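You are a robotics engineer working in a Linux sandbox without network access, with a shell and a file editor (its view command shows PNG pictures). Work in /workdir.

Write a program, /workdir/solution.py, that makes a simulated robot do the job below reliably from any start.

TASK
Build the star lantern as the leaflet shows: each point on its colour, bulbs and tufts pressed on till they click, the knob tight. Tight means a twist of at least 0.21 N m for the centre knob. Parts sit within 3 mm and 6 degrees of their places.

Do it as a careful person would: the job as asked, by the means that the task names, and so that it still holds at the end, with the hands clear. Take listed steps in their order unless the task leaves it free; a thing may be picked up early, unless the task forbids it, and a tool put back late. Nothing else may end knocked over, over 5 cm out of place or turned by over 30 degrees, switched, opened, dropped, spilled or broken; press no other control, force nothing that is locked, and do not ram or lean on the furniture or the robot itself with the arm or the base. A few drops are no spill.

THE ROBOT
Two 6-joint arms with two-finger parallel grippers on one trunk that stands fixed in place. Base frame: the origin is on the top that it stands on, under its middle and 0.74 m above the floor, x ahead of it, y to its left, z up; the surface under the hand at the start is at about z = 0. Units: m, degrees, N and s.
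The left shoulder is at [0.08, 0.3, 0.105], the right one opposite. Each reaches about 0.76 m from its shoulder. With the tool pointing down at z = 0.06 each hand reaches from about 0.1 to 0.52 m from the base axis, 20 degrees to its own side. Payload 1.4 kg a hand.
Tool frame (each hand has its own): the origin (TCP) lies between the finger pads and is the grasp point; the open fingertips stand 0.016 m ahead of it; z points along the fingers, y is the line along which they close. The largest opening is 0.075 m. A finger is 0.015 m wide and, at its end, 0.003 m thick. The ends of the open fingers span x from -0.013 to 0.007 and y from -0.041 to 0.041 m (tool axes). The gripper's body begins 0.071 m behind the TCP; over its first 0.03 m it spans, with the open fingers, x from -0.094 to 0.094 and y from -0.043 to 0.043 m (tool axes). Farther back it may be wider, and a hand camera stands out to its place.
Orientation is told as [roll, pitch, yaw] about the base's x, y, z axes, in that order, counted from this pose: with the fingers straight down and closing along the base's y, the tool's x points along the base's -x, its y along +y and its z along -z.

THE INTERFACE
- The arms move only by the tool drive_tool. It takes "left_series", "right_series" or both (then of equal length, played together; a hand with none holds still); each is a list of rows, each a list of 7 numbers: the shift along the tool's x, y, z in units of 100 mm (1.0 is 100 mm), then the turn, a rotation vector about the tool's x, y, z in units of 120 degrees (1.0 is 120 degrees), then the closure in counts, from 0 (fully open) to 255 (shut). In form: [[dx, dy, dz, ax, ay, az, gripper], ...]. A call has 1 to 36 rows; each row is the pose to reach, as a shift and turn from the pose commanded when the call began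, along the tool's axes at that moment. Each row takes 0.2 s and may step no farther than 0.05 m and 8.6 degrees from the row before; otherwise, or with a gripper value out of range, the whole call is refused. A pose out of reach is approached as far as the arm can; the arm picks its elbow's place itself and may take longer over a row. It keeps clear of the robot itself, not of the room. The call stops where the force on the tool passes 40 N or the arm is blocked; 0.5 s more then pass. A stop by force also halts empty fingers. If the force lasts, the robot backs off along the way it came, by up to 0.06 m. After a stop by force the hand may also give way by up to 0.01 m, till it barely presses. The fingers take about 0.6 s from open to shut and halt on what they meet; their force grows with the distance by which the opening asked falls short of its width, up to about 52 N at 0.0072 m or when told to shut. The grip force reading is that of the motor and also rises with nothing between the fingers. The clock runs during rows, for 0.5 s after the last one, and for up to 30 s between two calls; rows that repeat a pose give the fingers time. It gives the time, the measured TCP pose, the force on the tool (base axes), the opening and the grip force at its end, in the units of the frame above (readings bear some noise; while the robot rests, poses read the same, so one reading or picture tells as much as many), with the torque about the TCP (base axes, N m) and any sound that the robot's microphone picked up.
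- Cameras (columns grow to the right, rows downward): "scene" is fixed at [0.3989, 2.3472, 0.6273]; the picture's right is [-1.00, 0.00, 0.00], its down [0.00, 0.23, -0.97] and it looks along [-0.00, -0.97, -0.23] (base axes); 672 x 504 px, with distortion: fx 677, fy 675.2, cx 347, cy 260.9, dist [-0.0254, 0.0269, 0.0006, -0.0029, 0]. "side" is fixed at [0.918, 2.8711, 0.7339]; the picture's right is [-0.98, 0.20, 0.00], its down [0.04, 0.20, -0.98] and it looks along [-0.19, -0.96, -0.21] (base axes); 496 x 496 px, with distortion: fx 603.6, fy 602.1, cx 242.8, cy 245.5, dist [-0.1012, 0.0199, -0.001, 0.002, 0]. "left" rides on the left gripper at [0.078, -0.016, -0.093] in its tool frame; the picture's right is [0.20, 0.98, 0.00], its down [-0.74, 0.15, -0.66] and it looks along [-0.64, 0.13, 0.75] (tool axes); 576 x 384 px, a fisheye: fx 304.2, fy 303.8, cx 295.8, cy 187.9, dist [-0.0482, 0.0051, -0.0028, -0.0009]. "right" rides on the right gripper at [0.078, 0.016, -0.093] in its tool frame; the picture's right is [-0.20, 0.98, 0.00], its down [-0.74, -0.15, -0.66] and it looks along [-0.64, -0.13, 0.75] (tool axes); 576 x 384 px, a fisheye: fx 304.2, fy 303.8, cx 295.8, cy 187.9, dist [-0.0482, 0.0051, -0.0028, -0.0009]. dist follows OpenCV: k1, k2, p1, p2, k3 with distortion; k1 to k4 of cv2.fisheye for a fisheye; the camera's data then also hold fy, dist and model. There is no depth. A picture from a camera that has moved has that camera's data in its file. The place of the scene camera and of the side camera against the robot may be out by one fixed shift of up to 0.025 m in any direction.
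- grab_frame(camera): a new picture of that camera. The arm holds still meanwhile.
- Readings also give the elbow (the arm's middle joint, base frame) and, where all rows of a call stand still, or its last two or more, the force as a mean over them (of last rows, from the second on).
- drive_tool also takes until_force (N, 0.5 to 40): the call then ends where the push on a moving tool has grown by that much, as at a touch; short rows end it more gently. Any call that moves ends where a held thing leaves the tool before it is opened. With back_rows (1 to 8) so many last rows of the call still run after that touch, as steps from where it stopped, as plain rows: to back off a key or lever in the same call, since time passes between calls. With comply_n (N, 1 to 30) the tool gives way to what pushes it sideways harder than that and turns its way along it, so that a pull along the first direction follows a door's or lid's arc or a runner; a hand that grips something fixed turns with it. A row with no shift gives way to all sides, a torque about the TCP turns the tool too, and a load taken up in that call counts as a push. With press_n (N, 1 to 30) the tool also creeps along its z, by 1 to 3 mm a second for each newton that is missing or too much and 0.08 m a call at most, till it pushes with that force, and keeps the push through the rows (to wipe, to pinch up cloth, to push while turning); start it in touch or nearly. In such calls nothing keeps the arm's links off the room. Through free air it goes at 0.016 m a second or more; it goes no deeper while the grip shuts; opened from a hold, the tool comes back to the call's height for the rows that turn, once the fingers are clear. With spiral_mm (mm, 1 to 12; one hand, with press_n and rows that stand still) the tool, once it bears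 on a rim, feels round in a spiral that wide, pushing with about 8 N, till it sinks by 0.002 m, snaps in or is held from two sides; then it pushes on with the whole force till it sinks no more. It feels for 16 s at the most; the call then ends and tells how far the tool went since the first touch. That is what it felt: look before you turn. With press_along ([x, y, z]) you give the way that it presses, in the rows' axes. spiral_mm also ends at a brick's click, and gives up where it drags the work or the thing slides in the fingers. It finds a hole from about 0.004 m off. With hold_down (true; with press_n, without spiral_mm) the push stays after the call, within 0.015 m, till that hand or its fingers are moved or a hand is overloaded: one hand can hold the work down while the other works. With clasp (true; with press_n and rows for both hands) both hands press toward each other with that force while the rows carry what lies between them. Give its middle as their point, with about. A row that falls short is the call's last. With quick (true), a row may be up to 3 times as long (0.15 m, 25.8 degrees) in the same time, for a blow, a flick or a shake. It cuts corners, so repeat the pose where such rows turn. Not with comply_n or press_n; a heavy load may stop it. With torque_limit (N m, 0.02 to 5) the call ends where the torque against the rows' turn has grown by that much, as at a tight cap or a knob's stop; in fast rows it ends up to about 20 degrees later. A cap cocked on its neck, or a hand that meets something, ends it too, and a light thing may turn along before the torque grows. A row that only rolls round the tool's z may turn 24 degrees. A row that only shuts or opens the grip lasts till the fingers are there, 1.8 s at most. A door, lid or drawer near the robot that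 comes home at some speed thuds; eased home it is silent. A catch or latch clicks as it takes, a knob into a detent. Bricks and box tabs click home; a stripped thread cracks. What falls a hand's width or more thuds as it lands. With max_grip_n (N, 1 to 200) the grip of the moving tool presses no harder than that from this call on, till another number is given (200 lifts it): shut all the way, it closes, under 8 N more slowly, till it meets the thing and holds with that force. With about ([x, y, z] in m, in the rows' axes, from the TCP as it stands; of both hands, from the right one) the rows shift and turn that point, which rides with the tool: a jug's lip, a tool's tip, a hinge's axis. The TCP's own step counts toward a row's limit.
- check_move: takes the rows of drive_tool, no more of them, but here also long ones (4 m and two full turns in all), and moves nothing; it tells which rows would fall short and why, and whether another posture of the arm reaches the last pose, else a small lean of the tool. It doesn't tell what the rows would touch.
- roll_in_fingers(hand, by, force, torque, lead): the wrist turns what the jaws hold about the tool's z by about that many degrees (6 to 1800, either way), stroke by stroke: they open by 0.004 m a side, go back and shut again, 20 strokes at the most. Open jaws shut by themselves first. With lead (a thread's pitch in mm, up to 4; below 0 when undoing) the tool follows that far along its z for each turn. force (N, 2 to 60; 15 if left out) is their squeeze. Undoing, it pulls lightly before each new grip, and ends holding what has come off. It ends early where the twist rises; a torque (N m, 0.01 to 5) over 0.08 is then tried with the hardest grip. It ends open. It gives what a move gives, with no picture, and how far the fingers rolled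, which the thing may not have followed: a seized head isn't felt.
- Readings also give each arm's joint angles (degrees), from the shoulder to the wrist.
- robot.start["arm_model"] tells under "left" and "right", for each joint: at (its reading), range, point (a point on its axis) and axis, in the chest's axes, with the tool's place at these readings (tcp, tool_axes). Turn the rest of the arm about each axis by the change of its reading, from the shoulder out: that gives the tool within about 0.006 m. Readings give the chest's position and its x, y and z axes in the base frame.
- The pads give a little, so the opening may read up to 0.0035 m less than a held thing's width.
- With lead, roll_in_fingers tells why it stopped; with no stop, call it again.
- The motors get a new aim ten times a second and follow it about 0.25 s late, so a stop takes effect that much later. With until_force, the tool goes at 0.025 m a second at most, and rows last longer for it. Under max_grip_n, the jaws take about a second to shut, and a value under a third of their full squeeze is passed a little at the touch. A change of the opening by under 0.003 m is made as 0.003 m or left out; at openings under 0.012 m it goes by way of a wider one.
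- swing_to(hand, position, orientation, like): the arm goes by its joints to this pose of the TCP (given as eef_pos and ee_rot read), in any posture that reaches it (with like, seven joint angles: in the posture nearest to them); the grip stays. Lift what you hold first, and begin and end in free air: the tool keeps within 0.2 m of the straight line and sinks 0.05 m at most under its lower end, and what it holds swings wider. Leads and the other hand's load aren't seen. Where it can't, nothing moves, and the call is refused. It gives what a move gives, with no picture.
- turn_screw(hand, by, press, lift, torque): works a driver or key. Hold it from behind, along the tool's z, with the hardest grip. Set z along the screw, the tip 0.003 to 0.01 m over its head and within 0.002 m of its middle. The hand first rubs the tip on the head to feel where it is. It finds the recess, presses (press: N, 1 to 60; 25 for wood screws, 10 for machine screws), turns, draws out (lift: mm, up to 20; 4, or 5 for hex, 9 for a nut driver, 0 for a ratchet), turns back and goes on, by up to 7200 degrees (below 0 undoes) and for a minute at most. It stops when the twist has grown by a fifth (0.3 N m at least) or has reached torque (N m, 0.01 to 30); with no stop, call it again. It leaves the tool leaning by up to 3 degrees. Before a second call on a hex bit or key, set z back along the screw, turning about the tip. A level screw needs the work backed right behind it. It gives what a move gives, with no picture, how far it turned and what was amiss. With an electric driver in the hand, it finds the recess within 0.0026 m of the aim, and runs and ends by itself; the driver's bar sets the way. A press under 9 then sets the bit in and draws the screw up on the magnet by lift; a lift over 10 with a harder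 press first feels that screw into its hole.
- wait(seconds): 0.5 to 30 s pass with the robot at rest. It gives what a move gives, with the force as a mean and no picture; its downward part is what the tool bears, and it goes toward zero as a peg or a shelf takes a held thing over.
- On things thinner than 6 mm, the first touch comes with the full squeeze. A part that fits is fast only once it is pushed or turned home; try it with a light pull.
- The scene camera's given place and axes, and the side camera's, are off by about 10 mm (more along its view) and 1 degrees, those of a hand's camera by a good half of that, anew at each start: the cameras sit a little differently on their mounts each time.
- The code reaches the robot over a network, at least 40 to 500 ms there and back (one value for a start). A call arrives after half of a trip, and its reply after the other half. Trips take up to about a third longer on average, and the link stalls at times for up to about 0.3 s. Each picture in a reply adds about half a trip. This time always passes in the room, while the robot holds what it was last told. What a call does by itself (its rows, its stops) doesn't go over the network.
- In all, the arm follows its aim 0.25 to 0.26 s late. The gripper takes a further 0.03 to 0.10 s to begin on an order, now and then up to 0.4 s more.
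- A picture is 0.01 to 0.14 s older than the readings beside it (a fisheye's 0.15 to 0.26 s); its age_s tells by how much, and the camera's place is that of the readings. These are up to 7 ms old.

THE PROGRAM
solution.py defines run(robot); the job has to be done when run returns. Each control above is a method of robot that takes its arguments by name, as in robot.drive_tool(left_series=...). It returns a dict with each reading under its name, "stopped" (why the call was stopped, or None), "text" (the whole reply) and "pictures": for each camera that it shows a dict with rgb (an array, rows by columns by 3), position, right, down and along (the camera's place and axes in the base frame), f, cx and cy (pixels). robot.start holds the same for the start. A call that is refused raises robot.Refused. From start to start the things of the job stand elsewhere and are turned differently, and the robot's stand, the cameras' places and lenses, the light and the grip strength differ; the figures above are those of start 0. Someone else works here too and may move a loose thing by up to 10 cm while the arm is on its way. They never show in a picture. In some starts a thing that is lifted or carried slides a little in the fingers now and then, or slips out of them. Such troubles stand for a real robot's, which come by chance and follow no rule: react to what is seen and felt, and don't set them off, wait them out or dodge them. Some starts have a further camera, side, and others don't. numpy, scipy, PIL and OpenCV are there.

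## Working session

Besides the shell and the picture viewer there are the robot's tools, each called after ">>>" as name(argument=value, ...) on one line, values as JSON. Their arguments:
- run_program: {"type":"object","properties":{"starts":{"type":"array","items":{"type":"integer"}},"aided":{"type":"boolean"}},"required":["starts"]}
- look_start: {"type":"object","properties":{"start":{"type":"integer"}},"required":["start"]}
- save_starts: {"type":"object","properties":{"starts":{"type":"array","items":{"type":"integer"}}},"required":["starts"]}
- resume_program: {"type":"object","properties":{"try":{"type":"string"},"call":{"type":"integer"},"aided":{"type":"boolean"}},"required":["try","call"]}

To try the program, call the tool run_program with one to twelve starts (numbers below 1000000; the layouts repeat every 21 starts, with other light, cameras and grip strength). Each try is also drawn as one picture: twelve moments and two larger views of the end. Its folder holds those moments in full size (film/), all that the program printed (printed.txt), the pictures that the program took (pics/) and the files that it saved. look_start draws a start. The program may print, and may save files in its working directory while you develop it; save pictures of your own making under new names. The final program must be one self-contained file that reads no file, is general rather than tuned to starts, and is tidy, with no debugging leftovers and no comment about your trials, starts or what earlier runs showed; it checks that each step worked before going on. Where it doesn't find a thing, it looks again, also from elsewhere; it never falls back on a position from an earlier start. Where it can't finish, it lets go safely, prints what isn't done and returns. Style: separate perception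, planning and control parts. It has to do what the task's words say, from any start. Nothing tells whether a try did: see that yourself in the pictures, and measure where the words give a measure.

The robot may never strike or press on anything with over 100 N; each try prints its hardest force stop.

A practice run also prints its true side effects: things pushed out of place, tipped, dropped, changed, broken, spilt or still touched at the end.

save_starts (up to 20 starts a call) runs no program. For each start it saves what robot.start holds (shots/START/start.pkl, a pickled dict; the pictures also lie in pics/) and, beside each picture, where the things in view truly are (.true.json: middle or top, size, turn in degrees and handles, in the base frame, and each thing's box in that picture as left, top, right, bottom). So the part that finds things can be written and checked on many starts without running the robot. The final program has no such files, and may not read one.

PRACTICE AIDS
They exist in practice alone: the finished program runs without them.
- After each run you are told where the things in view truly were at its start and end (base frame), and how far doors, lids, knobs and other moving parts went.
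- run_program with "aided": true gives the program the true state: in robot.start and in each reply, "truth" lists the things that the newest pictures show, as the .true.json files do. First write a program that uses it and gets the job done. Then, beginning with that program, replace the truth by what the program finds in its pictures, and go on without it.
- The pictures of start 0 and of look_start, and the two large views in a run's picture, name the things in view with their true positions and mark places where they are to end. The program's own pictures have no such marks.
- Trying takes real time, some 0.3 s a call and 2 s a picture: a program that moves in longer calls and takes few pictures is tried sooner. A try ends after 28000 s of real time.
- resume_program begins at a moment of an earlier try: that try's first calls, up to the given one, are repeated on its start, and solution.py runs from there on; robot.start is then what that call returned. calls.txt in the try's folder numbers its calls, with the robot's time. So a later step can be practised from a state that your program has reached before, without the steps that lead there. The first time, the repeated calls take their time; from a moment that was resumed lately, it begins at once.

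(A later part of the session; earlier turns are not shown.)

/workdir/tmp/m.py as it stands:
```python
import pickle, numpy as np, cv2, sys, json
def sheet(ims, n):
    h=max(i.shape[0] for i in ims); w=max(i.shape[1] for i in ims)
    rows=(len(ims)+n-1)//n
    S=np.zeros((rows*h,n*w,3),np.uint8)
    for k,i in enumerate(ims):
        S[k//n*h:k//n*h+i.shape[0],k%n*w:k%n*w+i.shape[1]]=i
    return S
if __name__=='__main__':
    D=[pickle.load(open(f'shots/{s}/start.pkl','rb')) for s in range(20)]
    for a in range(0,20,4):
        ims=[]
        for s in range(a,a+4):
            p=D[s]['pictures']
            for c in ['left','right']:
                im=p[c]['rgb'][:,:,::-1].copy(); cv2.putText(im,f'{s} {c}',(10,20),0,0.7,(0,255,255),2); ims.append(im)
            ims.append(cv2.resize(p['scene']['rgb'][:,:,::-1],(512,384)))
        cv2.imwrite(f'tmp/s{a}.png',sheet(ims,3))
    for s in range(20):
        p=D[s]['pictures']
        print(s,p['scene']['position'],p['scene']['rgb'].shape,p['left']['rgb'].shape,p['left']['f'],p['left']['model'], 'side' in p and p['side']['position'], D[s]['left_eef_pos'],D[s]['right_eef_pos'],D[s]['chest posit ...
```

```bash
cd /workdir && cat parts/60_control.py parts/65_rig.py parts/67_survey.py
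```

```text
# =============================================================================
# Control
# =============================================================================

FRICTION = np.array([0.45, 0.22, 0.62, 0.68, 0.75, 0.75]) * DEG
FRICTION_PER_LOAD = np.array([0, 0.127, 0.093, 0.28, 0.28, 0]) * DEG
AIM_SCATTER = np.array([0.4, 0.6, 0.8, 0.5, 0.3, 0.3]) * DEG
OPENINGS, CLOSURES = (0, 0.008, 0.016, 0.028, 0.04, 0.057, 0.075), (255, 230, 200, 160, 120, 60, 0)
ROW_SHIFT, ROW_TURN, MOST_ROWS = 0.046, 8 * DEG, 36


class Trouble(Exception):
    """A step did not go as planned."""


class Missing(Trouble):
    """A thing is not where it was."""

    def __init__(self, thing):
        super().__init__(f"the {thing.name} is not where it was")
        self.thing = thing


def friction(weight):
    """How far a joint's command has to lead before the joint moves."""
    return FRICTION + FRICTION_PER_LOAD * np.abs(weight)


def closure_for(opening):
    return float(np.interp(opening, OPENINGS, CLOSURES))


class Arm:
    """Drives one arm by its joints, with the friction and the give of each allowed for."""

    def __init__(self, robot, hand, world):
        self.robot, self.hand, self.world = robot, hand, world
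        self.calibration, self.chain = world.arms[hand], CHAINS[hand]
        self.command = self.joints_in(robot.start)
        self.links = self.command - give(-gravity(self.chain, self.command))
        self.closure, self.clicks = 0, 0
        self.read(robot.start)

    def joints_in(self, reply):
        rot = Rotation.from_euler("xyz", reply[f"{self.hand}_ee_rot"], degrees=True).as_matrix() @ DOWN
        return self.chain.solve(pose(reply[f"{self.hand}_eef_pos"], rot))[0]

    def read(self, reply):
        """Takes in a reply; a link stays where it was for as long as the slack of its joint allows."""
        self.reply, self.motors, self.opening = reply, self.joints_in(reply), reply[f"{self.hand}_opening"]
        self.clicks += any(line.startswith("heard:") and ("snap" in line or "click" in line) for line in reply["text"].splitlines())
        weight, lead = gravity(self.chain, self.motors), self.command - self.motors
        limit = np.maximum(friction(weight), np.abs(lead) - AIM_SCATTER)
        most, least = (give(STIFFNESS * np.clip(lead + s * AIM_SCATTER, -limit, limit) - weight) for s in (1, -1))
        self.links = np.clip(self.links, self.motors - most, self.motors - least)
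        self.world.follow(self.hand, self.motors)

    @property
    def angles(self):
        return self.motors + self.calibration.lead(self.motors - self.links)

    @property
    def tool(self):
        return self.calibration.tool(self.angles)

    def state(self, picture=None):
        return View(self.hand, picture, self.motors, self.motors - self.links, self.opening)

    def view(self):
        return self.state(Picture(self.robot.grab_frame(camera=self.hand)["pictures"][self.hand]))

    def twist_about(self, point):
        """The torque on the tool about the upright axis through a point."""
        force, torque = (self.reply[f"{self.hand}_wrist_{name}"] for name in ("force", "torque"))
        return torque[2] + np.cross(self.tool[:3, 3] - point, force)[2]

    def rows(self, start, commands):
        """The rows of one call that lead from the command start through these commands."""
        moves = inverse(self.chain.tool(start)) @ self.chain.tool(np.array(commands))
        turns = Rotation.from_matrix(moves[:, :3, :3]).as_rotvec() / (120 * DEG)
        return {f"{self.hand}_series": np.c_[moves[:, :3, 3] * 10, turns, np.full(len(moves), self.closure)].tolist()}

    def steps_between(self, a, b, speed=1.0):
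        """How many rows it takes from one set of joint values to another."""
        tools = self.chain.tool(np.linspace(a, b, 9))
        steps = np.array([difference(p, q) for p, q in itertools.pairwise(tools)]).reshape(-1, 2, 3)
        return int((8 * np.linalg.norm(steps, axis=2) / (ROW_SHIFT, ROW_TURN)).max() / speed) + 1

    def drive(self, commands, **options):
        """Plays joint commands, a row each."""
        commands = np.clip(commands, self.chain.low + DEG / 2, self.chain.high - DEG / 2)
        commands = np.vstack([np.linspace(a, b, self.steps_between(a, b) + 1)[1:]
                              for a, b in itertools.pairwise([self.command, *commands])])
        for part in np.array_split(commands, (len(commands) - 1) // MOST_ROWS + 1):
            reply = self.robot.drive_tool(**self.rows(self.command, part), **options)
            self.command = self.joints_in(reply) if reply["stopped"] else part[-1]
            self.read(reply)
            if reply["stopped"]:
                log("STOP", reply["stopped"])
                self.regain()
                raise Trouble(reply["stopped"])

    def regain(self):
        """Makes the robot's commanded pose the one where the arm stands."""
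        self.command = self.motors
        with suppress(self.robot.Refused):
            self.read(self.robot.swing_to(hand=self.hand, position=list(self.reply[f"{self.hand}_eef_pos"]),
                                          orientation=list(self.reply[f"{self.hand}_ee_rot"])))

    def command_for(self, angles, sense=0, load=0.0):
        """The command that brings the links to angles, each moving in its sense, against a load on the joints."""
        weight = gravity(self.chain, angles)
        lead = sense * friction(weight) + load / STIFFNESS
        return angles - self.calibration.lead(give(STIFFNESS * lead - weight)) + lead

    def follow(self, path, hold=2, load=lambda angles: 0.0):
        """Carries the links through path, a row for each of its points."""
        at, commands = self.angles, []
        for angles in path:
            sense = np.where(np.abs(angles - at) > 0.02 * DEG, np.sign(angles - at), 0)
            at = np.where(sense, angles, at)
            commands.append(self.command_for(at, sense, load(at)))
        self.drive(commands + commands[-1:] * hold)

    def travel(self, waypoints, speed=0.8):
        path = np.vstack([np.linspace(a, b, self.steps_between(a, b, speed) + 1)[1:] for a, b in itertools.pairwise(waypoints)])
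        self.follow(path)
        if np.any(np.abs(self.command - self.motors) > friction(gravity(self.chain, self.motors)) + 2.5 * DEG):
            log("SHORT", (self.command - self.motors) / DEG)
            self.regain()

    def line(self, goal, step=0.008):
        """Moves the tool straight to a pose."""
        start = self.tool
        twist = difference(goal, start)
        count = int(max(np.linalg.norm(twist[:3]) / step, np.linalg.norm(twist[3:]) / (4 * DEG))) + 2
        self.follow(self.calibration.solve(np.array([nudged(start, twist * s) for s in np.arange(1, count + 1) / count]))[0])

    def aim(self, point, goal, with_yaw=False):
        """Joint values at which a point of the tool lies as in the tool pose goal, by shoulder and wrist alone."""
        angles, target = self.angles, apply(goal, point[None])[0]
        axes, joints = ([0, 1, 2, 5], [1, 3, 4, 5]) if with_yaw else ([0, 1, 2], [1, 3, 4])
        for _ in range(3):
            tool = self.calibration.tool(angles)
            miss = np.r_[target - apply(tool, point[None])[0], difference(goal, tool)[3:]]
            slopes = self.chain.jacobian(angles, apply(self.chain.tool(angles), point[None])[0])
            angles[joints] += np.linalg.solve(slopes[axes][:, joints], miss[axes])
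        return angles

    def miss(self, point, goal, with_yaw=False):
        """How far off its goal the point would come down by the shoulder alone."""
        step = (self.aim(point, goal, with_yaw) - self.angles)[3:]
        slopes = self.chain.jacobian(self.angles, apply(self.chain.tool(self.angles), point[None])[0])[:, 3:]
        return np.linalg.norm(np.r_[slopes[:2] @ step, with_yaw * 0.05 * slopes[5] @ step])

    def settle(self, point, goal, tolerance, with_yaw=False):
        """Trims the wrist until the shoulder alone will bring the point down on its goal."""
        for _ in range(14):
            if self.miss(point, goal, with_yaw) < tolerance:
                return True
            step = (self.aim(point, goal, with_yaw) - self.angles) * [0, 0, 0, 1, 1, 1]
            step[np.abs(step) * [0, 0, 0, 0.22, 0.17, 0.07] < tolerance / 2] = 0
            before = self.angles
            self.follow([self.angles + 0.85 * step], hold=2)
            log("trim", step[3:] / DEG, (self.angles - before) / DEG, level=2)
        return False

    def dip(self, shoulder, rows=3):
        """Turns the shoulder alone to an angle."""
        self.follow(np.linspace(self.angles, self.angles + (shoulder - self.angles[1]) * np.eye(6)[1], rows + 1)[1:])

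    def pressing(self, point, force):
        """The joint torques, by posture, with which a point of the tool pushes straight down."""
        return lambda angles: -force * self.chain.jacobian(angles, apply(self.chain.tool(angles), point[None])[0])[2]

    def push(self, point, goal, force, **options):
        """Pushes down with a point of the tool, where the tool pose goal has it. A stop only ends the push."""
        angles = self.aim(point, goal)
        with suppress(Trouble):
            self.drive([self.command_for(angles, 0, self.pressing(point, force)(angles))] * 3, **options)

    def rise(self, height):
        """Lifts the tool straight up, by as much of a height as the arm can."""
        tools = np.array([shifted(self.tool, UP * height * share) for share in (1, 0.75, 0.5, 0.25)])
        self.line(tools[(self.calibration.solve(tools)[1] > 0).argmax()])

    def rest(self):
        self.drive([self.command_for(self.angles)] * 3)

    def fingers(self, opening, **options):
        """Sets the fingers while the links stay where they are."""
        self.closure = closure_for(opening)
        self.drive([self.command_for(self.angles)] * 6, **options)


PARKED = np.array([0, -35, 105, 70, 0, 0]) * DEG
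TRAVEL_FLOOR, SEARCH_FLOOR = 0.02, 0.07
NUDGE = np.array([MM, MM, 0, 0, 0, 0.5 * DEG])


class Rig:
    """Both arms among the things: moves that keep clear, and looks that keep the world up to date."""

    def __init__(self, robot, world):
        self.robot, self.world = robot, world
        self.arms = {hand: Arm(robot, hand, world) for hand in CHAINS}
        self.frame, self.leaflet, self.block = (next(t for t in world.things if t.kind == k) for k in ("frame", "leaflet", "block"))
        self.rng = np.random.default_rng(0)
        self.samples = {}

    def other(self, arm):
        return next(other for other in self.arms.values() if other is not arm)

    def held(self, arm):
        return next((thing for thing in self.world.things if thing.holder == arm.hand), None)

    def room(self, arm, floor=TRAVEL_FLOOR):
        other, held = self.other(arm), self.held(arm)
        balls = arm_balls(other.chain, other.angles, hand_balls(other.chain.side, other.opening, coarse=True))
        return Room(self.world, arm.hand, arm.opening, balls, held and load_balls(held, held.pose), floor=floor)

    def go(self, arm, choices, floor=TRAVEL_FLOOR):
        """Takes the arm to the first of these joint values that it finds a way to."""
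        room = self.room(arm, floor)
        for angles in choices[:4]:
            route = room.route(arm.angles, angles, self.rng)
            if route is not None:
                arm.travel(route)
                return
        raise Trouble("there is no free way for the arm")

    def hover(self, arm, tool):
        """Takes the hand to a little above a tool pose."""
        angles, margins = arm.calibration.solve(np.array([shifted(tool, UP * h) for h in (0.04, 0.025, 0.012, 0)]))
        self.go(arm, angles[(margins > DEG) & (self.room(arm).body_gap(angles) > 0)])

    def look(self, arm, *things):
        """Takes a picture and fits these things and the lantern in it; returns those that it bears out."""
        view = arm.view()
        landmarks = [t for t in self.frame.landmarks if t.pose is not None and expected(self.world, view, t)]
        return [thing for thing in dict.fromkeys((*landmarks, *things)) if track(self.world, view, thing)]

    def check(self, arm, thing, *others):
        """Makes sure that a thing under the hand is where it is thought to be."""
        for height, spread in ((0, NUDGE / 2 if thing is self.frame else 4 * NUDGE), (0.03, 4 * NUDGE)):
            if height:
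                arm.rise(height)
            self.world.loosen(thing, spread)
            if set(self.look(arm, thing, *others)) & set(thing.landmarks):
                return
        raise Missing(thing)

    def park(self, arm):
        if np.abs(arm.angles - PARKED).max() > 8 * DEG:
            self.go(arm, [PARKED])

    def rooms_for(self, thing):
        """Each arm's room for handling a thing while the other arm is parked."""
        rooms = {}
        for hand, arm in self.arms.items():
            other = self.other(arm).chain
            balls = arm_balls(other, PARKED, hand_balls(other.side, 0, coarse=True))
            rooms[hand] = Room(self.world, hand, approach_opening(thing.kind), balls, ignore=[thing])
        return rooms


# =============================================================================
# Looking round
# =============================================================================

class Survey:
    """Finds things by looking where the table has not been seen well yet."""

    def __init__(self, rig, area=AREA):
        self.rig, self.world, self.area = rig, rig.world, area
        self.cells = table_grid((area[0][1] - area[0][0]) / 28, area) + UP * 0.02
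        self.seen = np.zeros(len(self.cells))
        self.views = []

    def take(self, arm):
        view = arm.view()
        self.views = self.views[-23:] + [view]
        self.seen = np.maximum(self.seen, sight(self.world, view, self.world.camera(view), self.cells))
        return view

    def interest(self):
        """How much each cell is worth a look: nothing behind the wall, under the frame or out of reach."""
        worth = ~taken(self.world, self.cells, [t for t in self.world.things if t.kind not in ("frame", "leaflet")])
        worth &= np.hypot(self.cells[:, 0] - 0.06, np.abs(self.cells[:, 1]) - 0.3) < 0.85
        if self.rig.leaflet.pose is not None:
            worth &= apply(inverse(self.rig.leaflet.pose), self.cells)[:, 0] < 0.2
        centre = (0.4, 0.1) if self.rig.frame.pose is None else self.rig.frame.pose[:2, 3]
        return worth * np.clip((0.7 - np.linalg.norm(self.cells[:, :2] - centre, axis=1)) / 0.2, 0.05, 1)

    def explore(self, arms):
        """Takes the one picture that shows the most that is new."""
        offers, interest = [], self.interest()
        for arm in arms:
            angles, cameras = lookouts(self.rig.room(arm, SEARCH_FLOOR), self.rig.rng)
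            gains = (sight(self.world, self.rig.samples[arm.hand], cameras[:250], self.cells) - self.seen).clip(0) @ interest
            gains /= effort(arm.angles, angles[:250])
            offers.append((gains.max(initial=0), arm, angles[np.argsort(-gains)]))
        _, arm, choices = max(offers, key=lambda offer: offer[0])
        self.rig.go(arm, choices, SEARCH_FLOOR)
        return self.take(arm)

    def find_large(self, thing, arms, tries):
        """Looks for the frame or the leaflet, in one picture after another."""
        for view in self.views[::-1] + [None] * tries:
            if find(self.world, [view or self.explore(arms)], [thing], self.area):
                return True
            if view is None and (self.interest() @ (self.seen > 0.2)) > 0.9 * self.interest().sum():
                self.seen *= 0.3
        return False

    def find_small(self, things, arms, batches):
        """Looks for the parts, with more pictures for as long as one is missing."""
        for count in batches:
            for _ in range(count):
                self.explore(arms)
            for name in dict.fromkeys(thing.name for thing in things):
                find(self.world, self.views, [thing for thing in things if thing.name == name], self.area)
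            if all(thing.pose is not None for thing in things):
                return True
            self.seen *= 0.5
        return False

    def calibrate(self, arm, count):
        """Learns an arm's errors from pictures of the frame taken in different postures."""
        for _ in range(count):
            choices = telling_lookouts(self.world, self.rig.room(arm, SEARCH_FLOOR), self.rig.samples[arm.hand], arm.angles,
                                       self.rig.frame, self.rig.rng)
            self.rig.go(arm, choices, SEARCH_FLOOR)
            confirm(self.world, [self.take(arm)], self.rig.frame)


def place_block(rig):
    """The block lies under the row of bulbs."""
    row = np.array([t.pose[:2, 3] for t in rig.world.things if t.kind == "bulb" and t.pose is not None and t.seat is None])
    if len(row) > 1:
        direction = np.linalg.svd(row - row.mean(0))[2][0]
        rig.world.put(rig.block, flat_pose(*row.mean(0), bearing(direction)), np.zeros(6))


def look_round(rig):
    """Calibrates both arms and finds all things."""
    world, arms, survey = rig.world, list(rig.arms.values()), Survey(rig)
    for arm in arms:
        rig.samples[arm.hand] = survey.take(arm)
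        world.fit_mount(rig.samples[arm.hand])
    for arm in arms:
        arm.travel([arm.angles, PARKED])
    if not survey.find_large(rig.frame, arms, 20):
        raise Trouble("the star frame is not to be seen")
    if not survey.find_large(rig.leaflet, arms, 12):
        world.things.remove(rig.leaflet)
    for arm in arms:
        survey.calibrate(arm, 5)
        rig.go(arm, [PARKED], SEARCH_FLOOR)
    if rig.leaflet.pose is not None:
        world.loosen(rig.leaflet, NEW_SPREAD)
        confirm(world, survey.views, rig.leaflet)
    parts = [thing for thing in world.things if thing.kind in GRIPS]
    survey.find_small(parts, arms, (9, 5, 5, 5, 5))
    place_block(rig)
    for thing in world.things:
        thing.home = None if thing.pose is None else thing.pose[:3, 3]


def look_for(rig, things, near=None):
    """Finds things of one kind anew: first round a place, then on the whole table."""
    arms = list(rig.arms.values())
    for area in ([near[:2, None] + [-0.14, 0.14]] if near is not None else []) + [AREA]:
        survey = Survey(rig, area)
        if things[0] is rig.frame:
            found = survey.find_large(rig.frame, arms, 10)
        else:
            found = survey.find_small(things, arms, (12, 8, 8) if area is AREA else (3, 3))
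        if found:
            break
    if things[0].kind == "bulb":
        place_block(rig)
    if all(thing.pose is None for thing in things):
        raise Trouble(f"the {things[0].name} is not to be seen")
```

```bash
cd /workdir && cat parts/68_skills.py parts/70_task.py src/devkit.py build.py
```

```text
# =============================================================================
# Handling the parts
# =============================================================================

HELD_SPREAD = np.array([1.0 * MM, 0.3 * MM, 0.6 * MM, 0.4 * DEG, 1.0 * DEG, 1.5 * DEG])
SET_SPREAD = np.array([2 * MM, 2 * MM, 0.5 * MM, 0.3 * DEG, 0.3 * DEG, 2 * DEG])
# The rims that each kind has to pass on the way down: height above its seat and the aim's tolerance (mm).
RIMS = {"bulb": [(10, 0.6)], "tuft": [(10.2, 0.6)], "point": [(50, 1.5), (7, 1.0)], "rosette": [(24.2, 0.6)], "knob": [(7, 0.6)]}
# Where to try for a hole in turn, ahead of the hand and to its left (mm).
TRIALS = ((0, 0), (0, 0), (-1.6, 0), (1.6, 0), (0, 1.6), (0, -1.6), (-3.2, 0), (3.2, 0))
CLICK_FORCES = (10, 16, 22, 27, 32, 36, 39, 39)
THREAD_PITCH, TIGHT, SNUG = 1.25 * MM, 0.36, 0.08


class Hands:
    """Picks parts up, sets them down and mounts them."""

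    def __init__(self, rig):
        self.rig, self.world, self.frame = rig, rig.world, rig.frame

    @staticmethod
    def grips(arm, thing):
        return -0.005 < arm.opening - GRIPS[thing.kind][1] * MM < 0.003

    def close_on(self, arm, thing):
        arm.fingers(0, max_grip_n=GRIPS[thing.kind][2])
        log("opening", arm.opening, arm.reply[arm.hand + "_grip_force"])
        if not self.grips(arm, thing):
            arm.fingers(approach_opening(thing.kind))
            raise Trouble(f"the fingers did not close on the {thing.name}")

    def line_up(self, arm, point, goal, tolerance, things, with_yaw=False):
        """Looks and trims until a picture shows that a point of the tool will come down as in the pose goal()."""
        for slack in (1, 1, 1.5, 2, 3):
            self.rig.look(arm, *things)
            log("miss", arm.miss(point(), goal(), with_yaw) * 1000)
            if arm.miss(point(), goal(), with_yaw) < slack * tolerance:
                return
            arm.settle(point(), goal(), 0.7 * tolerance, with_yaw)
        raise Trouble("the hand does not line up")

    def pick(self, arm, thing, grip):
        def over(height):
            return shifted(thing.pose @ grip, UP * height)

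        clear = thing.shape.height - GRIPS[thing.kind][0] * MM + 0.008
        arm.closure = closure_for(approach_opening(thing.kind))
        self.rig.hover(arm, over(clear))
        self.rig.check(arm, thing)
        arm.line(over(clear))
        self.rig.look(arm, thing)
        arm.line(over(0.005))
        self.line_up(arm, lambda: PAD, lambda: over(0), 0.0012, [thing])
        arm.dip(arm.aim(PAD, over(0.0005))[1])
        self.rig.look(arm, thing)
        held = inverse(arm.tool) @ thing.pose
        log("grip off", difference(arm.tool, over(0)) * ([1000] * 3 + [1 / DEG] * 3))
        self.close_on(arm, thing)
        held[1, 3] = 0
        self.world.put(thing, held, HELD_SPREAD * [1, 1, 1, 1, 1, 1 + 3 * (thing.kind == "point")], arm.hand)
        arm.rise(0.06)
        self.rig.look(arm, thing)
        log("held", difference(thing.pose, inverse(grip)) * ([1000] * 3 + [1 / DEG] * 3))
        if not self.grips(arm, thing):
            raise Trouble(f"the {thing.name} has slipped out")

    def release(self, arm, thing):
        """Lets go and lifts the hand; returns whether a picture shows the thing where it was left."""
        arm.fingers((GRIPS[thing.kind][1] + 14) * MM)
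        arm.rise(0.045)
        return thing in self.rig.look(arm, thing)

    def set_down(self, arm, thing, place):
        def over(height):
            return shifted(place @ inverse(thing.pose), UP * height)

        self.rig.hover(arm, over(0.03))
        self.rig.look(arm, thing)
        arm.line(over(0.006))
        arm.dip(arm.aim(thing.pose[:3, 3], over(-0.004))[1])
        arm.push(thing.pose[:3, 3], over(0), 2)
        arm.rest()
        now = arm.tool @ thing.pose
        log("set down", now[2, 3] * 1000, lean_of(now) / DEG)
        if now[2, 3] > 0.007:
            raise Trouble(f"something lies under the {thing.name}")
        self.world.put(thing, flat_pose(*now[:2, 3], yaw_of(now)), SET_SPREAD)
        self.release(arm, thing)

    def off_seat(self, arm, thing, seat):
        """How far a part lies from a seat on the frame: sideways, upward and in its turn."""
        off = inverse(self.frame.pose @ seat) @ (arm.tool @ thing.pose if thing.holder else thing.pose)
        log_seat(arm, thing, self.frame.pose @ seat)
        return np.hypot(*off[:2, 3]), off[2, 3], lean_of(off) if thing.shape.round else np.linalg.norm(difference(off, pose())[3:])

    def enter(self, arm, thing, seat, aside):
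        """Lets a held part down on its seat, aiming aside of it; returns whether it goes in."""
        def over(height):
            return shifted(self.frame.pose @ seat @ inverse(thing.pose), aside + UP * height * MM)

        for rim, tolerance in RIMS[thing.kind]:
            arm.line(over(rim + 5))
            if self.off_seat(arm, thing, seat)[1] > (rim + 15) * MM:
                return False
            self.line_up(arm, lambda: thing.pose[:3, 3], lambda: over(rim - 1), tolerance * MM,
                         [self.frame, thing], not thing.shape.round)
        tip = thing.pose[:3, 3]
        arm.dip(arm.aim(tip, over(rim - 3))[1])
        log_seat(arm, thing, self.frame.pose @ seat, "dipped")
        arm.follow(np.linspace(arm.angles, arm.aim(tip, over(0)), 4)[1:])
        arm.push(tip, over(0), 4)
        sideways, height, _ = self.off_seat(arm, thing, seat)
        if height < -0.004 or sideways > 0.008:
            raise Trouble(f"the {thing.name} has come down beside its seat")
        if thing.kind == "knob":
            self.stroke(arm, (arm.tool @ thing.pose)[:3, 3], 45 * DEG, 6)
            return self.stays_down(arm)
        if abs(height - rim * MM) < 0.0045 and thing.shape.round:
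            self.world.touch(arm.state(), thing, self.frame, height - rim * MM)
        return height < min(0.005, rim * MM / 2)

    @staticmethod
    def stays_down(arm):
        """Whether what the hand grips holds against a light pull."""
        arm.rest()
        start = arm.tool
        arm.line(shifted(start, UP * 0.011))
        risen = arm.tool[2, 3] - start[2, 3]
        log("risen", risen * 1000)
        arm.line(start)
        return risen < 0.005

    def click(self, arm, thing, seat, clicks):
        """Presses a part ever harder till the microphone has counted more than so many clicks."""
        tip, goal = thing.pose[:3, 3], self.frame.pose @ seat @ inverse(thing.pose)
        for force in CLICK_FORCES:
            if arm.clicks > clicks:
                break
            arm.push(tip, goal, force, max_grip_n=max(GRIPS[thing.kind][2], 1.35 * force))
            log("pressed", force, arm.clicks - clicks, arm.reply[arm.hand + "_wrist_force"])
        arm.push(tip, goal, 3)
        if arm.clicks == clicks:
            raise Trouble(f"the {thing.name} does not click")

    def mount(self, arm, thing, seat):
        """Sets a held part on a seat of the frame, makes it fast as its kind needs, and lets go."""
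        self.rig.hover(arm, shifted(self.frame.pose @ seat @ inverse(thing.pose), UP * (RIMS[thing.kind][0][0] + 5) * MM))
        self.rig.check(arm, self.frame, thing)
        axes, clicks = turn(2, bearing(arm.tool[:3, 1]) - np.pi / 2)[:, :2], arm.clicks
        if not any(self.enter(arm, thing, seat, axes @ trial * MM) for trial in TRIALS):
            raise Trouble(f"the {thing.name} does not go on its seat")
        if thing.kind in ("bulb", "tuft"):
            self.click(arm, thing, seat, clicks)
        arm.rest()
        self.world.loosen(self.frame, NUDGE)
        if thing.kind in ("point", "rosette"):
            self.world.put(thing, arm.tool @ thing.pose, SET_SPREAD)
            seen = self.release(arm, thing)
            sideways, height, turned = self.off_seat(arm, thing, seat)
            log("released", seen)
            if sideways > 0.003 or abs(height) > 0.0035 or turned > 5 * DEG:
                raise Trouble(f"the {thing.name} sits askew")
            self.world.attach(thing, self.frame, seat)
        else:
            self.off_seat(arm, thing, seat)
            self.world.attach(thing, self.frame, shifted(seat, UP * 0.006 * (thing.kind == "knob")))
            self.release(arm, thing)

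    @staticmethod
    def stroke(arm, centre, angle, press):
        """Turns the hand clockwise about the upright axis through centre, pressing down there."""
        start = arm.tool
        turns = -np.linspace(0, angle, int(angle / (5 * DEG)) + 2)[1:]
        path = arm.calibration.solve(pose(centre, turn(2, turns)) @ pose(-centre) @ start)[0]
        arm.follow(path, 3, arm.pressing(apply(inverse(start), centre[None])[0], press))

    def turn_knob(self, arm, knob, sweep, twists):
        """Turns the gripped knob by sweep or till it is tight, noting its twists; returns the angle and whether it is."""
        turned = 0.0
        while True:
            resistance = twists[-1] - np.median(twists) if len(twists) > 4 else 0.0
            if turned > sweep - 4 * DEG or (turned and resistance > TIGHT):
                return turned, resistance > TIGHT
            step, press = (8 * DEG, 14) if resistance > SNUG else (25 * DEG, 8)
            step = min(step, sweep - turned)
            self.stroke(arm, knob.pose[:3, 3], step, press)
            twists.append(arm.twist_about(knob.pose[:3, 3]))
            turned += step

    def tighten(self, arm, knob, pitch, heading, sweep, twists):
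        """Screws the knob down stroke by stroke; twists holds what the wrist has felt of it so far."""
        def at(angle, height):
            return pose(knob.pose[:3, 3] + UP * height) @ grip_pose("knob", angle, pitch)

        arm.closure = closure_for(approach_opening("knob"))
        self.rig.hover(arm, at(heading, 0.025))
        self.rig.check(arm, self.frame, knob)
        arm.line(at(heading, 0.006))
        for _ in range(int(2700 * DEG / sweep)):
            self.world.loosen(self.frame, NUDGE)
            self.line_up(arm, lambda: PAD, lambda: at(heading, 0), 0.001, [self.frame, knob])
            arm.dip(arm.aim(PAD, at(heading, 0.002))[1])
            self.close_on(arm, knob)
            count = len(twists)  # dev
            turned, tight = self.turn_knob(arm, knob, sweep, twists)
            log("knob", round(turned / DEG), (inverse(self.frame.pose) @ knob.pose)[:3, 3] * 1000, yaw_of(self.frame.pose) / DEG, np.array(twists[count:]))
            lowered = shifted(knob.seat, -UP * THREAD_PITCH * turned / (2 * np.pi))
            self.world.attach(knob, self.frame, max(lowered, SEATS["knob"][0], key=lambda seat: seat[2, 3]))
            arm.rest()
            if tight:
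                self.world.loosen(knob, np.r_[0, 0, 2 * MM, 0, 0, 0])
                if self.release(arm, knob) and self.off_seat(arm, knob, SEATS["knob"][0])[1] > 0.003:
                    raise Trouble("the knob binds before it is down")
                return
            arm.fingers(approach_opening("knob"))
            arm.follow(arm.calibration.solve(np.array([at(angle, 0.006) for angle in heading - np.linspace(turned, 0, 30)[1:]]))[0])
        raise Trouble("the knob does not get tight")

    def back_off(self, arm):
        """Lifts the hand clear after a trouble; returns the part that has slipped out of it, if any."""
        thing = self.rig.held(arm)
        with suppress(Trouble):
            arm.rest()
            if thing is None and arm.closure == CLOSURES[0]:
                arm.fingers(arm.opening + 0.016)
            arm.rise(np.clip(0.13 - arm.tool[2, 3], 0.005, 0.07))
        return thing if thing and not self.grips(arm, thing) else None


# =============================================================================
# The job
# =============================================================================

STEPS = (["bulb"] * 5 + [f"{colour} point" for colour in ("yellow", "red", "white", "blue", "green")]
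         + ["rosette", "knob", "tightening"] + ["tuft"] * 5)
TRIES = 10


def kit():
    things = [Thing("frame", frame_shape()), Thing("leaflet", leaflet_shape()), Thing("block", block_shape())]
    things += [Thing("point", point_shape(colour), colour) for colour in ARM_COLOURS]
    things += [Thing("rosette", rosette_shape()), Thing("knob", knob_shape())]
    return things + [Thing(kind, shape) for kind, shape in (("tuft", tuft_shape()), ("bulb", bulb_shape())) for _ in range(5)]


class Builder:
    """Takes the leaflet's steps in their order, and each again after a trouble."""

    def __init__(self, rig):
        self.rig, self.world, self.frame, self.hands = rig, rig.world, rig.frame, Hands(rig)
        self.steps, self.twists = list(STEPS), []
        self.part = self.seat = self.transfer = None
        self.failed, self.last_seen = [], {}

    def loose(self, name):
        return [thing for thing in self.world.things if thing.name == name and thing not in self.frame.mounted]

    def free_seats(self, name):
        used = [part.seat[:2, 3] for part in self.frame.mounted if part.name == name]
        return [seat for seat in SEATS[name] if all(np.linalg.norm(seat[:2, 3] - other) > 0.01 for other in used)]

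    def choose(self, name):
        """The loose part of this name that is the easiest to mount next, and its seat."""
        parts, seats = [thing for thing in self.loose(name) if thing.pose is not None], self.free_seats(name)

        def costs(thing, place):
            return np.array([grip_costs(room, thing.kind, place).min(1) for room in self.rig.rooms_for(thing).values()])

        sources = np.array([costs(part, part.pose) for part in parts])
        targets = np.array([costs(parts[0], self.frame.pose @ seat) for seat in seats])
        table = (sources[:, None] + targets).min((2, 3)).clip(None, 50)
        order = min(itertools.permutations(range(len(seats)), len(parts)), key=lambda o: (table[range(len(o)), o] ** 2).sum())
        first = table[range(len(order)), order].argmin()
        return parts[first], seats[order[first]]

    def locate(self, name):
        """Looks for the frame and for the loose parts of a name, if they are not known."""
        for kind in dict.fromkeys(("frame", name)):
            things = self.loose(kind)
            unknown = [thing for thing in things if thing.pose is None]
            if unknown and (kind in self.last_seen or unknown == things):
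                look_for(self.rig, unknown, self.last_seen.pop(kind, None))

    def fetch(self, name):
        self.part, self.seat = self.choose(name)
        self.transfer = plan_transfer(self.world, self.rig.rooms_for(self.part), self.part, self.frame.pose @ self.seat, self.failed)
        if self.transfer is None:
            raise Trouble(f"the {name} is out of reach")
        arm = self.rig.arms[self.transfer.hand]
        log("==", name, arm.hand, "cost", round(self.transfer.cost, 1), "pitch", round(self.transfer.pitch / DEG), self.part.pose[:2, 3], "" if self.transfer.staging is None else self.transfer.staging[:2, 3])
        self.rig.park(self.rig.other(arm))
        self.hands.pick(arm, self.part, self.transfer.grip)

    def deliver(self):
        """Takes the held part to its seat; to the table instead if it is to be gripped anew."""
        part, staging = self.part, self.transfer.staging
        arm = self.rig.arms[part.holder]
        self.rig.park(self.rig.other(arm))
        target = self.frame.pose @ self.seat if staging is None else staging
        place = easiest_turn(self.rig.rooms_for(part)[arm.hand], part, target, staging is None)
        if place is None or self.failed.count(self.transfer) > 1 + (part.kind == "bulb"):
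            self.put_away(arm, part)
        elif staging is None:
            self.hands.mount(arm, part, inverse(self.frame.pose) @ place)
        else:
            self.hands.set_down(arm, part, place)

    def put_away(self, arm, part):
        place = easiest_spot(self.world, self.rig.rooms_for(part)[arm.hand], part)
        if place is None:
            raise Trouble(f"there is no place to put the {part.name} down")
        self.hands.set_down(arm, part, place)

    def tighten(self):
        knob = next(part for part in self.frame.mounted if part.kind == "knob")
        stroke = plan_stroke(self.rig.rooms_for(knob), knob)
        if stroke is None:
            raise Trouble("no hand can turn the knob")
        arm = self.rig.arms[stroke[0]]
        log("== tighten", arm.hand, np.array(stroke[1:]) / DEG)
        self.rig.park(self.rig.other(arm))
        self.hands.tighten(arm, knob, *stroke[1:], self.twists)

    def recover(self, trouble):
        """Gets the hands clear and gives up the places of things that have gone."""
        log("!! TROUBLE", trouble)
        gone = [trouble.thing] if isinstance(trouble, Missing) else []
        if not gone and self.transfer:
            self.failed.append(self.transfer)
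        for arm in self.rig.arms.values():
            if np.abs(arm.angles - PARKED).max() > 8 * DEG:
                gone += filter(None, [self.hands.back_off(arm)])
        for thing in gone:
            self.last_seen[thing.name] = (self.rig.arms[thing.holder].tool if thing.holder else thing.pose)[:3, 3]
            for other in self.loose(thing.name) if thing.kind == "bulb" and not thing.holder else [thing]:
                self.world.forget(other)

    def take_step(self, name):
        left = len(self.loose(name))
        self.failed, self.transfer = [], None
        for _ in range(TRIES):
            try:
                self.locate(name)
                if name == "tightening":
                    return self.tighten()
                if not (self.part and self.part.holder):
                    self.fetch(name)
                self.deliver()
            except Trouble as trouble:
                self.recover(trouble)
            if len(self.loose(name)) < left:
                return None
        raise Trouble(f"the {name} fails again and again")

    def build(self):
        while self.steps:
            self.take_step(self.steps[0])
            self.steps.pop(0)
            log_step(self)

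    def let_go(self):
        """Puts down what a hand still holds and takes both hands away from the work."""
        for arm in self.rig.arms.values():
            with suppress(Trouble, self.rig.robot.Refused):
                if self.rig.held(arm):
                    self.put_away(arm, self.rig.held(arm))
            with suppress(Trouble, self.rig.robot.Refused):
                self.rig.park(arm)


def run(robot):
    builder = Builder(Rig(robot, World(kit())))
    try:
        look_round(builder.rig)
        builder.build()
    except (Trouble, robot.Refused) as trouble:
        print(f"Giving up: {trouble}. Not done: {', '.join(builder.steps)}.")
    else:
        print("The lantern is built.")
    finally:
        builder.let_go()
import sys,os,pickle,time,traceback; sys.path[:0]=['/workdir/tmp','/workdir/src']
from lantern import *
import lantern, lay
np.set_printoptions(precision=2,suppress=True,linewidth=190)
KIND={'star frame':'frame','lantern bulb':'bulb','tinsel tuft':'tuft','centre knob':'knob','centre rosette':'rosette'}
SHOW6=np.array([1000]*3+[1/DEG]*3)
def start_no(): return int(os.getcwd().split('start')[-1].split('_')[0])
def tpose(t):
    a=np.radians(t['yaw']); c=np.array(t['centre']); n=t['name']
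    if n=='star frame': return flat_pose(c[0],c[1],a+np.pi/2)@pose([-.0065,0,0])
    P=flat_pose(c[0],c[1],a,max(t['foot_top_z'][0],0))
    return P@pose([-.0191,0,0]) if 'point' in n else P
def true_things(s):
    out=[]
    for t in lay.things(s%21):
        n=t['name']
        if 'point' in n: c=n.split()[0]; th=Thing('point',point_shape(c),c)
        elif n in KIND: th=Thing(KIND[n],globals()[KIND[n]+'_shape']())
        else: continue
        th.true=tpose(t); out.append(th)
    return out
def true_world(s):
    T=true_things(s); W=World(T+[Thing('leaflet',leaflet_shape()),Thing('block',block_shape())])
    for t in T: W.put(t,t.true,np.array([1,1,.2,.002*1000,.002*1000,10*(not t.shape.round)])*MM)
    fr=[t for t in T if t.kind=='frame'][0]; W.put(W.things[-2],fr.true@pose([.19,0,0]),np.zeros(6))
    b=np.array([t.true[:3,3] for t in T if t.kind=='bulb']).reshape(-1,3)
    if len(b)>1: d=b[0]-b[1]; W.put(W.things[-1],flat_pose(*b.mean(0)[:2],bearing(d)),np.zeros(6))
    return W
VERB=[2]; RAW=[]; QUIET=[0]; CALLS=[0]
def _v(self):
    r=self.robot.grab_frame(camera=self.hand); d=r["pictures"][self.hand]; v=self.state(Picture(d))
    v.no=CALLS[0]; RAW.append((self.hand,d,v.motors,v.lag,v.opening)); v.raw=RAW[-1]; del RAW[:-3]; watch(r.get('truth')); return v
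Arm.view=_v
TRUTH={}
def watch(truth):
    if isinstance(truth,dict): truth=truth.get('things',[])
    for t in truth or []:
        n=t['name']; c=np.array(t['centre']); old=TRUTH.setdefault(n,[])
        if all(np.linalg.norm(c-o)>.008 for o in old):
            if old and (t['foot_top_z'][0]<.008 or t['tilt']>12) and (len(old)>=5 or n.split()[1] not in('bulb','tuft')): print('   TRUTH',n,t['centre'],t['yaw'],'tilt',t['tilt'],t['foot_top_z'])
            old.append(c)
def compare(W,s):
    T=true_things(s); fr=W.things[0]; A=[t for t in T if t.kind=='frame'][0].true@inverse(fr.pose); out=[]
    for t in W.things:
        if t.kind in('frame','block'): continue
        if t.pose is None: out.append(t.name+' MISSING'); continue
        if t.kind=='leaflet': rel=inverse(fr.pose)@t.pose; out.append(f'leaflet {rel[:2,3]} {yaw_of(rel)/DEG:.0f}'); continue
        e=min([np.linalg.norm((A@t.pose-u.true)[:2,3])*1000 for u in T if u.name==t.name]+[999]); out.append(f'{t.name[:4]} {e:.0f}')
    print('SURVEY',', '.join(out))
def log(*a,level=1):
    if level<=VERB[0]: print(' '*2*level+' '.join(f'{x:.2f}' if isinstance(x,float) and abs(x)>.1 else f'{x:.4f}' if isinstance(x,float) else str(x) for x in a),f'@{CALLS[0]}' if str(a[0])[:2] in('==','!!') else '')
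def log_seat(arm,thing,seat,tag='seat'):
    p=arm.tool@thing.pose if thing.holder else thing.pose; R=turn(2,bearing(arm.tool[:3,1])-np.pi/2); d=difference(p,seat)
    print(f'  {tag} {thing.kind}',both(R.T)@d*SHOW6*[1,1,1,1,1,not thing.shape.round])
class Counting:
    def __init__(s,robot): s._r=robot; s.start=robot.start; s.Refused=robot.Refused
    def __getattr__(s,k):
        f=getattr(s._r,k)
        def g(**kw):
            CALLS[0]+=1; r=f(**kw)
            for l in r['text'].splitlines():
                if l.startswith('heard'): print('   ',l,f'@{CALLS[0]}')
            return r
        return g
def checkpoint(B):
    rig=B.rig; rb=rig.robot; rig.robot=None
    for a in rig.arms.values(): a.robot=None
    for v in rig.samples.values(): v.picture.__dict__.pop('colours',None); v.picture.image=v.picture.image[:,:,:1].astype(np.uint8); v.raw=None
    pickle.dump((B,CALLS[0]),open(f'ck{CALLS[0]}.pkl','wb')); rig.robot=rb
    for a in rig.arms.values(): a.robot=rb
    print(f'checkpoint {CALLS[0]} left {len(B.steps)} cpu {time.process_time():.0f}')
def restore(robot,path):
    B,CALLS[0]=pickle.load(open(path,'rb')); B.rig.robot=rb=Counting(robot)
    for a in B.rig.arms.values(): a.robot=rb
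    return B
def begin(robot):
    if robot.start['t']>0: return restore(robot,open('/workdir/tmp/resume.txt').read().strip())
    B=Builder(Rig(Counting(robot),World(kit()))); look_round(B.rig); compare(B.world,start_no()); checkpoint(B); return B
def overlay(view,fit,text):
    im=cv2.resize(np.asarray(view.raw[1]['rgb'])[:,:,::-1],None,fx=3,fy=3,interpolation=cv2.INTER_CUBIC)
    px=getattr(fit,'pixels',view.picture.project(apply(fit.pose,fit.shape.corners)))
    for u in px: cv2.circle(im,(int((u[0]*3+1)*16),int((u[1]*3+1)*16)),20,(255,0,255),-1,cv2.LINE_AA,4)
    c=(px.min(0)+px.max(0))/2*3; h=max(np.ptp(px,axis=0).max()*3*.7,110); M=np.array([[-190/h,0,190+c[0]*190/h],[0,-190/h,190+c[1]*190/h]])
    im=cv2.warpAffine(cv2.GaussianBlur(im,(0,0),max(h/500,.3)),M,(380,380)); cv2.putText(im,text,(3,14),0,.45,(0,255,255),1); return im
SHOW=[lambda thing,fit: not fit.good]
def log_fit(world,view,thing,fit):
    if QUIET[0]: return
    if VERB[0]>=2 or not fit.good: print(f'   fit #{view.no} {thing.name} good{int(fit.good)} m{fit.match:.2f} t{fit.tint:.2f} n{fit.count}',fit.twist*SHOW6)
    n=f'{view.no:04d}_{thing.name.replace(" ","")}'
    if not fit.good: pickle.dump((world,view.raw,world.things.index(thing)),open(f'case_{n}.pkl','wb'))
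    if SHOW[0](thing,fit): cv2.imwrite(f'fit_{n}.png',overlay(view,fit,f'{view.no} {thing.name} m{fit.match:.2f} t{fit.tint:.2f} n{fit.count}'))
_find=lantern.find
def _f(world,views,things,area=AREA):
    QUIET[0]=1; miss=[t for t in things if t.pose is None]; r=_find(world,views,things,area); QUIET[0]=0
    if miss: print('   find',things[0].name,len(views),'views',[t.pose[:2,3] for t in miss if t.pose is not None] if area is not AREA else '',r)
    return r
lantern.find=_f; lantern.log=log; lantern.log_fit=log_fit; lantern.log_seat=log_seat; lantern.log_step=checkpoint
def whole(robot):
    B=begin(robot)
    try: B.build(); print('DONE')
    except (Trouble,robot.Refused) as e: print('GIVE UP',e,B.steps)
    B.let_go()
def main(robot,body):
    out=sys.stdout; sys.stdout=open('log.txt','w',buffering=1)
    try: body(robot)
    except Exception: traceback.print_exc(file=sys.stdout); print(traceback.format_exc()[-300:],file=out)
    sys.stdout=out
import glob,sys,re
src=''.join(open(f).read() for f in sorted(glob.glob('/workdir/parts/[0-9]*.py')))
open('/workdir/src/lantern.py','w').write(src)
final=''.join(l for l in src.splitlines(True) if not re.match(r'\s*log(_\w+)?\(',l) and not l.rstrip().endswith('# dev'))
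compile(final,'final','exec'); open('/workdir/src/final.py','w').write(final)
if 'final' in sys.argv: open('/workdir/solution.py','w').write(final)
if 'dev' in sys.argv: open('/workdir/solution.py','w').write("import sys; sys.path[:0]=['/workdir/src']\nimport devkit\ndef run(robot): devkit.main(robot,devkit.whole)\n")
```

```bash
cd /workdir && tail -40 runs/027_start5/log.txt | cut -c1-200; cat tmp/sum.py; cat tmp/lg.sh; cat tmp/sim.py; ls runs | head -50; du -sh runs; df -h . | tail -1
```

```text
   fit #556 white point good1 m0.95 t0.97 n182 [ 0.07 -0.04 -0.14  0.11  0.1   0.02]
  !! TROUBLE the frame is not where it was @556
   TRUTH white star point [0.467, 0.271, 0.141] -22.0 tilt 86 [0.072, 0.211]
   find frame 1 views [array([0.35, 0.28])] True
   fit #562 frame good0 m0.00 t0.70 n0 [0. 0. 0. 0. 0. 0.]
   fit #562 white point good1 m0.95 t0.97 n182 [0.08 0.03 0.01 0.02 0.05 0.04]
   fit #564 frame good0 m0.00 t0.70 n0 [0. 0. 0. 0. 0. 0.]
   fit #564 white point good1 m0.94 t0.97 n182 [ 0.06 -0.01 -0.11  0.09  0.06  0.03]
  !! TROUBLE the frame is not where it was @564
   TRUTH white star point [0.401, 0.296, 0.156] 162.0 tilt 69 [0.079, 0.234]
   find frame 1 views [array([0.35, 0.28])] True
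   fit #570 frame good0 m0.00 t0.70 n0 [0. 0. 0. 0. 0. 0.]
   fit #570 white point good1 m0.95 t0.97 n182 [ 0.05  0.07 -0.08  0.03  0.07  0.04]
   fit #572 frame good0 m0.00 t0.70 n0 [0. 0. 0. 0. 0. 0.]
   fit #572 white point good1 m0.95 t0.97 n182 [ 0.03  0.01 -0.19  0.11  0.09  0.01]
  !! TROUBLE the frame is not where it was @572
   TRUTH white star point [0.345, 0.331, 0.153] -173.0 tilt 83 [0.076, 0.229]
   find frame 1 views [array([0.35, 0.28])] True
   fit #578 frame good0 m0.00 t0.70 n0 [0. 0. 0. 0. 0. 0.]
   fit #578 white point good1 m0.96 t0.97 n182 [ 0.01  0.09 -0.12  0.04  0.07  0.04]
   fit #580 frame good0 m0.00 t0.70 n0 [0. 0. 0. 0. 0. 0.]
   fit #580 white point good1 m0.95 t0.97 n182 [ 0.    0.05 -0.16  0.08  0.07 -0.02]
  !! TROUBLE the frame is not where it was @580
   TRUTH white star point [0.398, 0.286, 0.168] 150.0 tilt 60 [0.09, 0.246]
   find frame 1 views [array([0.35, 0.28])] True
   fit #586 frame good0 m0.00 t0.70 n0 [0. 0. 0. 0. 0. 0.]
   fit #586 white point good1 m0.94 t0.97 n182 [-0.    0.09 -0.03  0.    0.04 -0.02]
   fit #588 frame good0 m0.00 t0.70 n0 [0. 0. 0. 0. 0. 0.]
   fit #588 white point good1 m0.95 t0.97 n182 [-0.    0.05 -0.13  0.08  0.08 -0.03]
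  !! TROUBLE the frame is not where it was @588
   TRUTH white star point [0.361, 0.264, 0.162] 132.0 tilt 68 [0.091, 0.233]
   find frame 1 views [array([0.35, 0.28])] True
   fit #594 frame good0 m0.00 t0.70 n0 [0. 0. 0. 0. 0. 0.]
   fit #594 white point good1 m0.95 t0.97 n182 [ 0.09  0.01 -0.06  0.05  0.14  0.05]
   fit #596 frame good0 m0.00 t0.70 n0 [0. 0. 0. 0. 0. 0.]
   fit #596 white point good1 m0.95 t0.97 n182 [ 0.06 -0.03 -0.08  0.09  0.14  0.03]
  !! TROUBLE the frame is not where it was @596
GIVE UP the white point fails again and again ['white point', 'blue point', 'green point', 'rosette', 'knob', 'tightening', 'tuft', 'tuft', 'tuft', 'tuft', 'tuft']
   fit #600 white point good1 m0.95 t0.97 n182 [ 0.    0.14 -0.19  0.08  0.1  -0.01]
  set down 7.29 1.55 
import sys,glob,re,os
for pat in sys.argv[1:]:
  for d in sorted(glob.glob(f'/workdir/runs/{pat}*')):
    if not os.path.exists(d+'/log.txt'): continue
    L=open(d+'/log.txt').read().splitlines(); print('#####',os.path.basename(d)); cur=''; out=[]
    bad={}
    for l in L:
        s=l.strip()
        if s.startswith('=='): cur=s
        elif s.startswith('dipped'): bad[cur]=bad.get(cur,0)+1
        if re.match(r'!!|TRUTH|SHORT|GIVE|DONE|SURVEY|Traceback|\w*Error|slide\? True|heard: (?!snap)|risen',s) or (s.startswith('STOP') and 'blocked' not in s): print('  ',s[:210], ('<'+cur[3:16]+'>') if s[:2] in('!!','sl','ST','he') else '')
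    print('   retries:',[(k[3:14],k.split('@')[-1],v) for k,v in bad.items() if v>1],'bad fits',sum('good0' in l for l in L),'/',sum('fit #' in l for l in L),'forces',[int(L[i].split()[1]) for i in range(len(L)) if re.match(r'\s*pressed \d+ 1',L[i])],[l for l in L if l.startswith('checkpoint')][-1:])
#!/bin/bash
grep -v "fit #.*good1\|trim" /workdir/runs/$1/log.txt | cut -c1-150 | awk '/^ *miss/{printf "%s ",$2; next}{print}'
import sys; sys.path[:0]=['/workdir/src']
from devkit import *
def rooms(W,t):
    return {h:Room(W,h,approach_opening(t.kind),arm_balls(CHAINS[o],PARKED,hand_balls(CHAINS[o].side,0,True)),None,[t]) for h,o in (('left','right'),('right','left'))}
def world(s):
    W=true_world(s); fr=[t for t in W.things if t.kind=='frame'][0]; W.things[-2].pose=fr.pose@pose([.2,0,0])
    for t in W.things: t.home=t.pose[:3,3]
    return W,fr
if __name__=='__main__':
  for s in map(int,sys.argv[1:]) if len(sys.argv)>1 else range(21):
    W,fr=world(s); out=[]; free={n:list(v) for n,v in SEATS.items()}; done=[]; last={}; t0=time.time()
    for name in ORDER:
        c=[t for t in W.things if t.name==name and t not in done]
        if not c:
            if name not in last: last[name]=[t for t in W.things if t.kind=='tuft'][0].pose@pose([-.03,.03,0])
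            t=Thing(name,globals()[name+'_shape']()); t.pose=last[name]; W.things.append(t)
        else: t=c[0]
        last[name]=t.pose; goal=fr.pose@free[name].pop(0); txt=name[:3]
        for _ in range(4):
            tr=plan_transfer(W,rooms(W,t),t,goal)
            if tr is None: txt+=' XXX'; break
            txt+=f' {tr.hand[0]}{180-lean_of(tr.grip)/DEG:.0f}/{tr.cost:.0f}'; t.pose=tr.target
            if tr.final: break
        t.pose=goal; done.append(t); out.append(txt)
    print(s,'|'.join(out).replace('bul ','').replace('tuf ',''),f'{time.time()-t0:.0f}s')
003_start0
004_start0
004_start3
005_start0
006_start1
006_start2
006_start5
006_start8
007_start2
007_start3
008_start0
009_start0
010_start0
011_start0
011_start3
012_start3
013_start0
014_start0
015_start0
015_start1
015_start2
015_start5
016_start0
017_start0
018_start0
019_start0
020_start0
021_start0
022_start0
023_start0
024_start0
025_start0
026_start0
027_start2
027_start5
953M	runs
/dev/vda        252G  2.6G   79G   4% /
```

```bash
cd /workdir && ls runs/027_start5 | grep -v "^case\|^fit" | head -30; ls runs/027_start5/pics | tail -3; tail -8 runs/027_start5/calls.txt | cut -c1-200; cat tmp/z.py; cat tmp/lay.py | head -30
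```

```text
calls.txt
ck138.pkl
ck219.pkl
ck252.pkl
ck346.pkl
ck441.pkl
ck472.pkl
ck500.pkl
ck79.pkl
film
film.png
log.txt
pics
printed.txt
solution.py
649_left.png
653_left.json
653_left.png
598 1127.4 s drive_tool
599 1129.3 s drive_tool
600 1129.4 s grab_frame
601 1132.3 s drive_tool
602 1133.9 s drive_tool
603 1135.1 s drive_tool
604 1136.4 s drive_tool
605 1139.2 s drive_tool
import sys,glob,cv2,numpy as np; sys.path[:0]=['/workdir/tmp']
from m import sheet
run=sys.argv[1]; idx=eval(sys.argv[2]); x0,y0,w=eval(sys.argv[3]); n=int(sys.argv[4]); out=int(sys.argv[5]) if len(sys.argv)>5 else 380
fs=sorted(glob.glob(f'/workdir/runs/{run}/pics/*.png'),key=lambda f:int(f.split('/')[-1].split('_')[0])); ims=[]
for i in idx:
    im=cv2.imread(fs[i]); im=im if w==0 else im[y0:y0+w,x0:x0+w]; im=cv2.resize(im[::-1,::-1],None,fx=out/im.shape[1],fy=out/im.shape[1],interpolation=cv2.INTER_CUBIC)
    im=(255*(im/255)**.75).astype(np.uint8); cv2.putText(im,str(i),(3,14),0,.5,(0,255,255),1); ims.append(im)
cv2.imwrite('/workdir/tmp/a.png',sheet(ims,n))
import json, numpy as np, cv2, sys
sys.path.insert(0,'tmp')
from m import sheet
def things(s):
    T={}
    for c in ['scene','side','left','right']:
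        try: d=json.load(open(f'/workdir/shots/{s}/pics/000_{c}.true.json'))
        except: continue
        for t in d['things']: T[(t['name'],tuple(t['centre']))]=t
    return list(T.values())
if __name__=='__main__':
  ims=[]
  for s in range(21):
    im=np.full((330,380,3),120,np.uint8)
    def P(x,y): return (int(190+50-y*330),int(300-x*330))
    for sy in(.3,-.3):
        cv2.circle(im,P(0.06,sy),10,(0,0,0),-1); cv2.circle(im,P(0.08,sy),int(.55*330),(90,90,90),1)
    cv2.circle(im,P(0,0),8,(0,0,0),-1)
    for t in things(s):
        x,y,_=t['centre'];n=t['name']
        col={'red':(0,0,255),'yel':(0,255,255),'gre':(0,200,0),'blu':(255,0,0),'whi':(255,255,255),'sta':(200,200,200),'lan':(200,255,255),'tin':(0,160,220),'cen':(200,0,255)}.get(n[:3],(0,0,0))
        r=int(t['size'][0]/2*330)
        if 'point' in n: r=int(0.035*330)
        cv2.circle(im,P(x,y),r,col,1 if n=='star frame' else -1)
        a=np.radians(t['yaw'])
        if 'star' in n: cv2.line(im,P(x,y),P(x+.07*np.cos(a),y+.07*np.sin(a)),col,2)
    cv2.putText(im,str(s),(5,20),0,.7,(0,0,0),2); cv2.rectangle(im,(0,0),(379,329),(0,0,0))
    ims.append(im)
    print(s,[(t['name'][:3],t['centre'][:2],t['yaw']) for t in things(s) if 'star' in t['name'] or 'cen' in t['name']])
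  cv2.imwrite('tmp/lay.png',sheet(ims,5))
```

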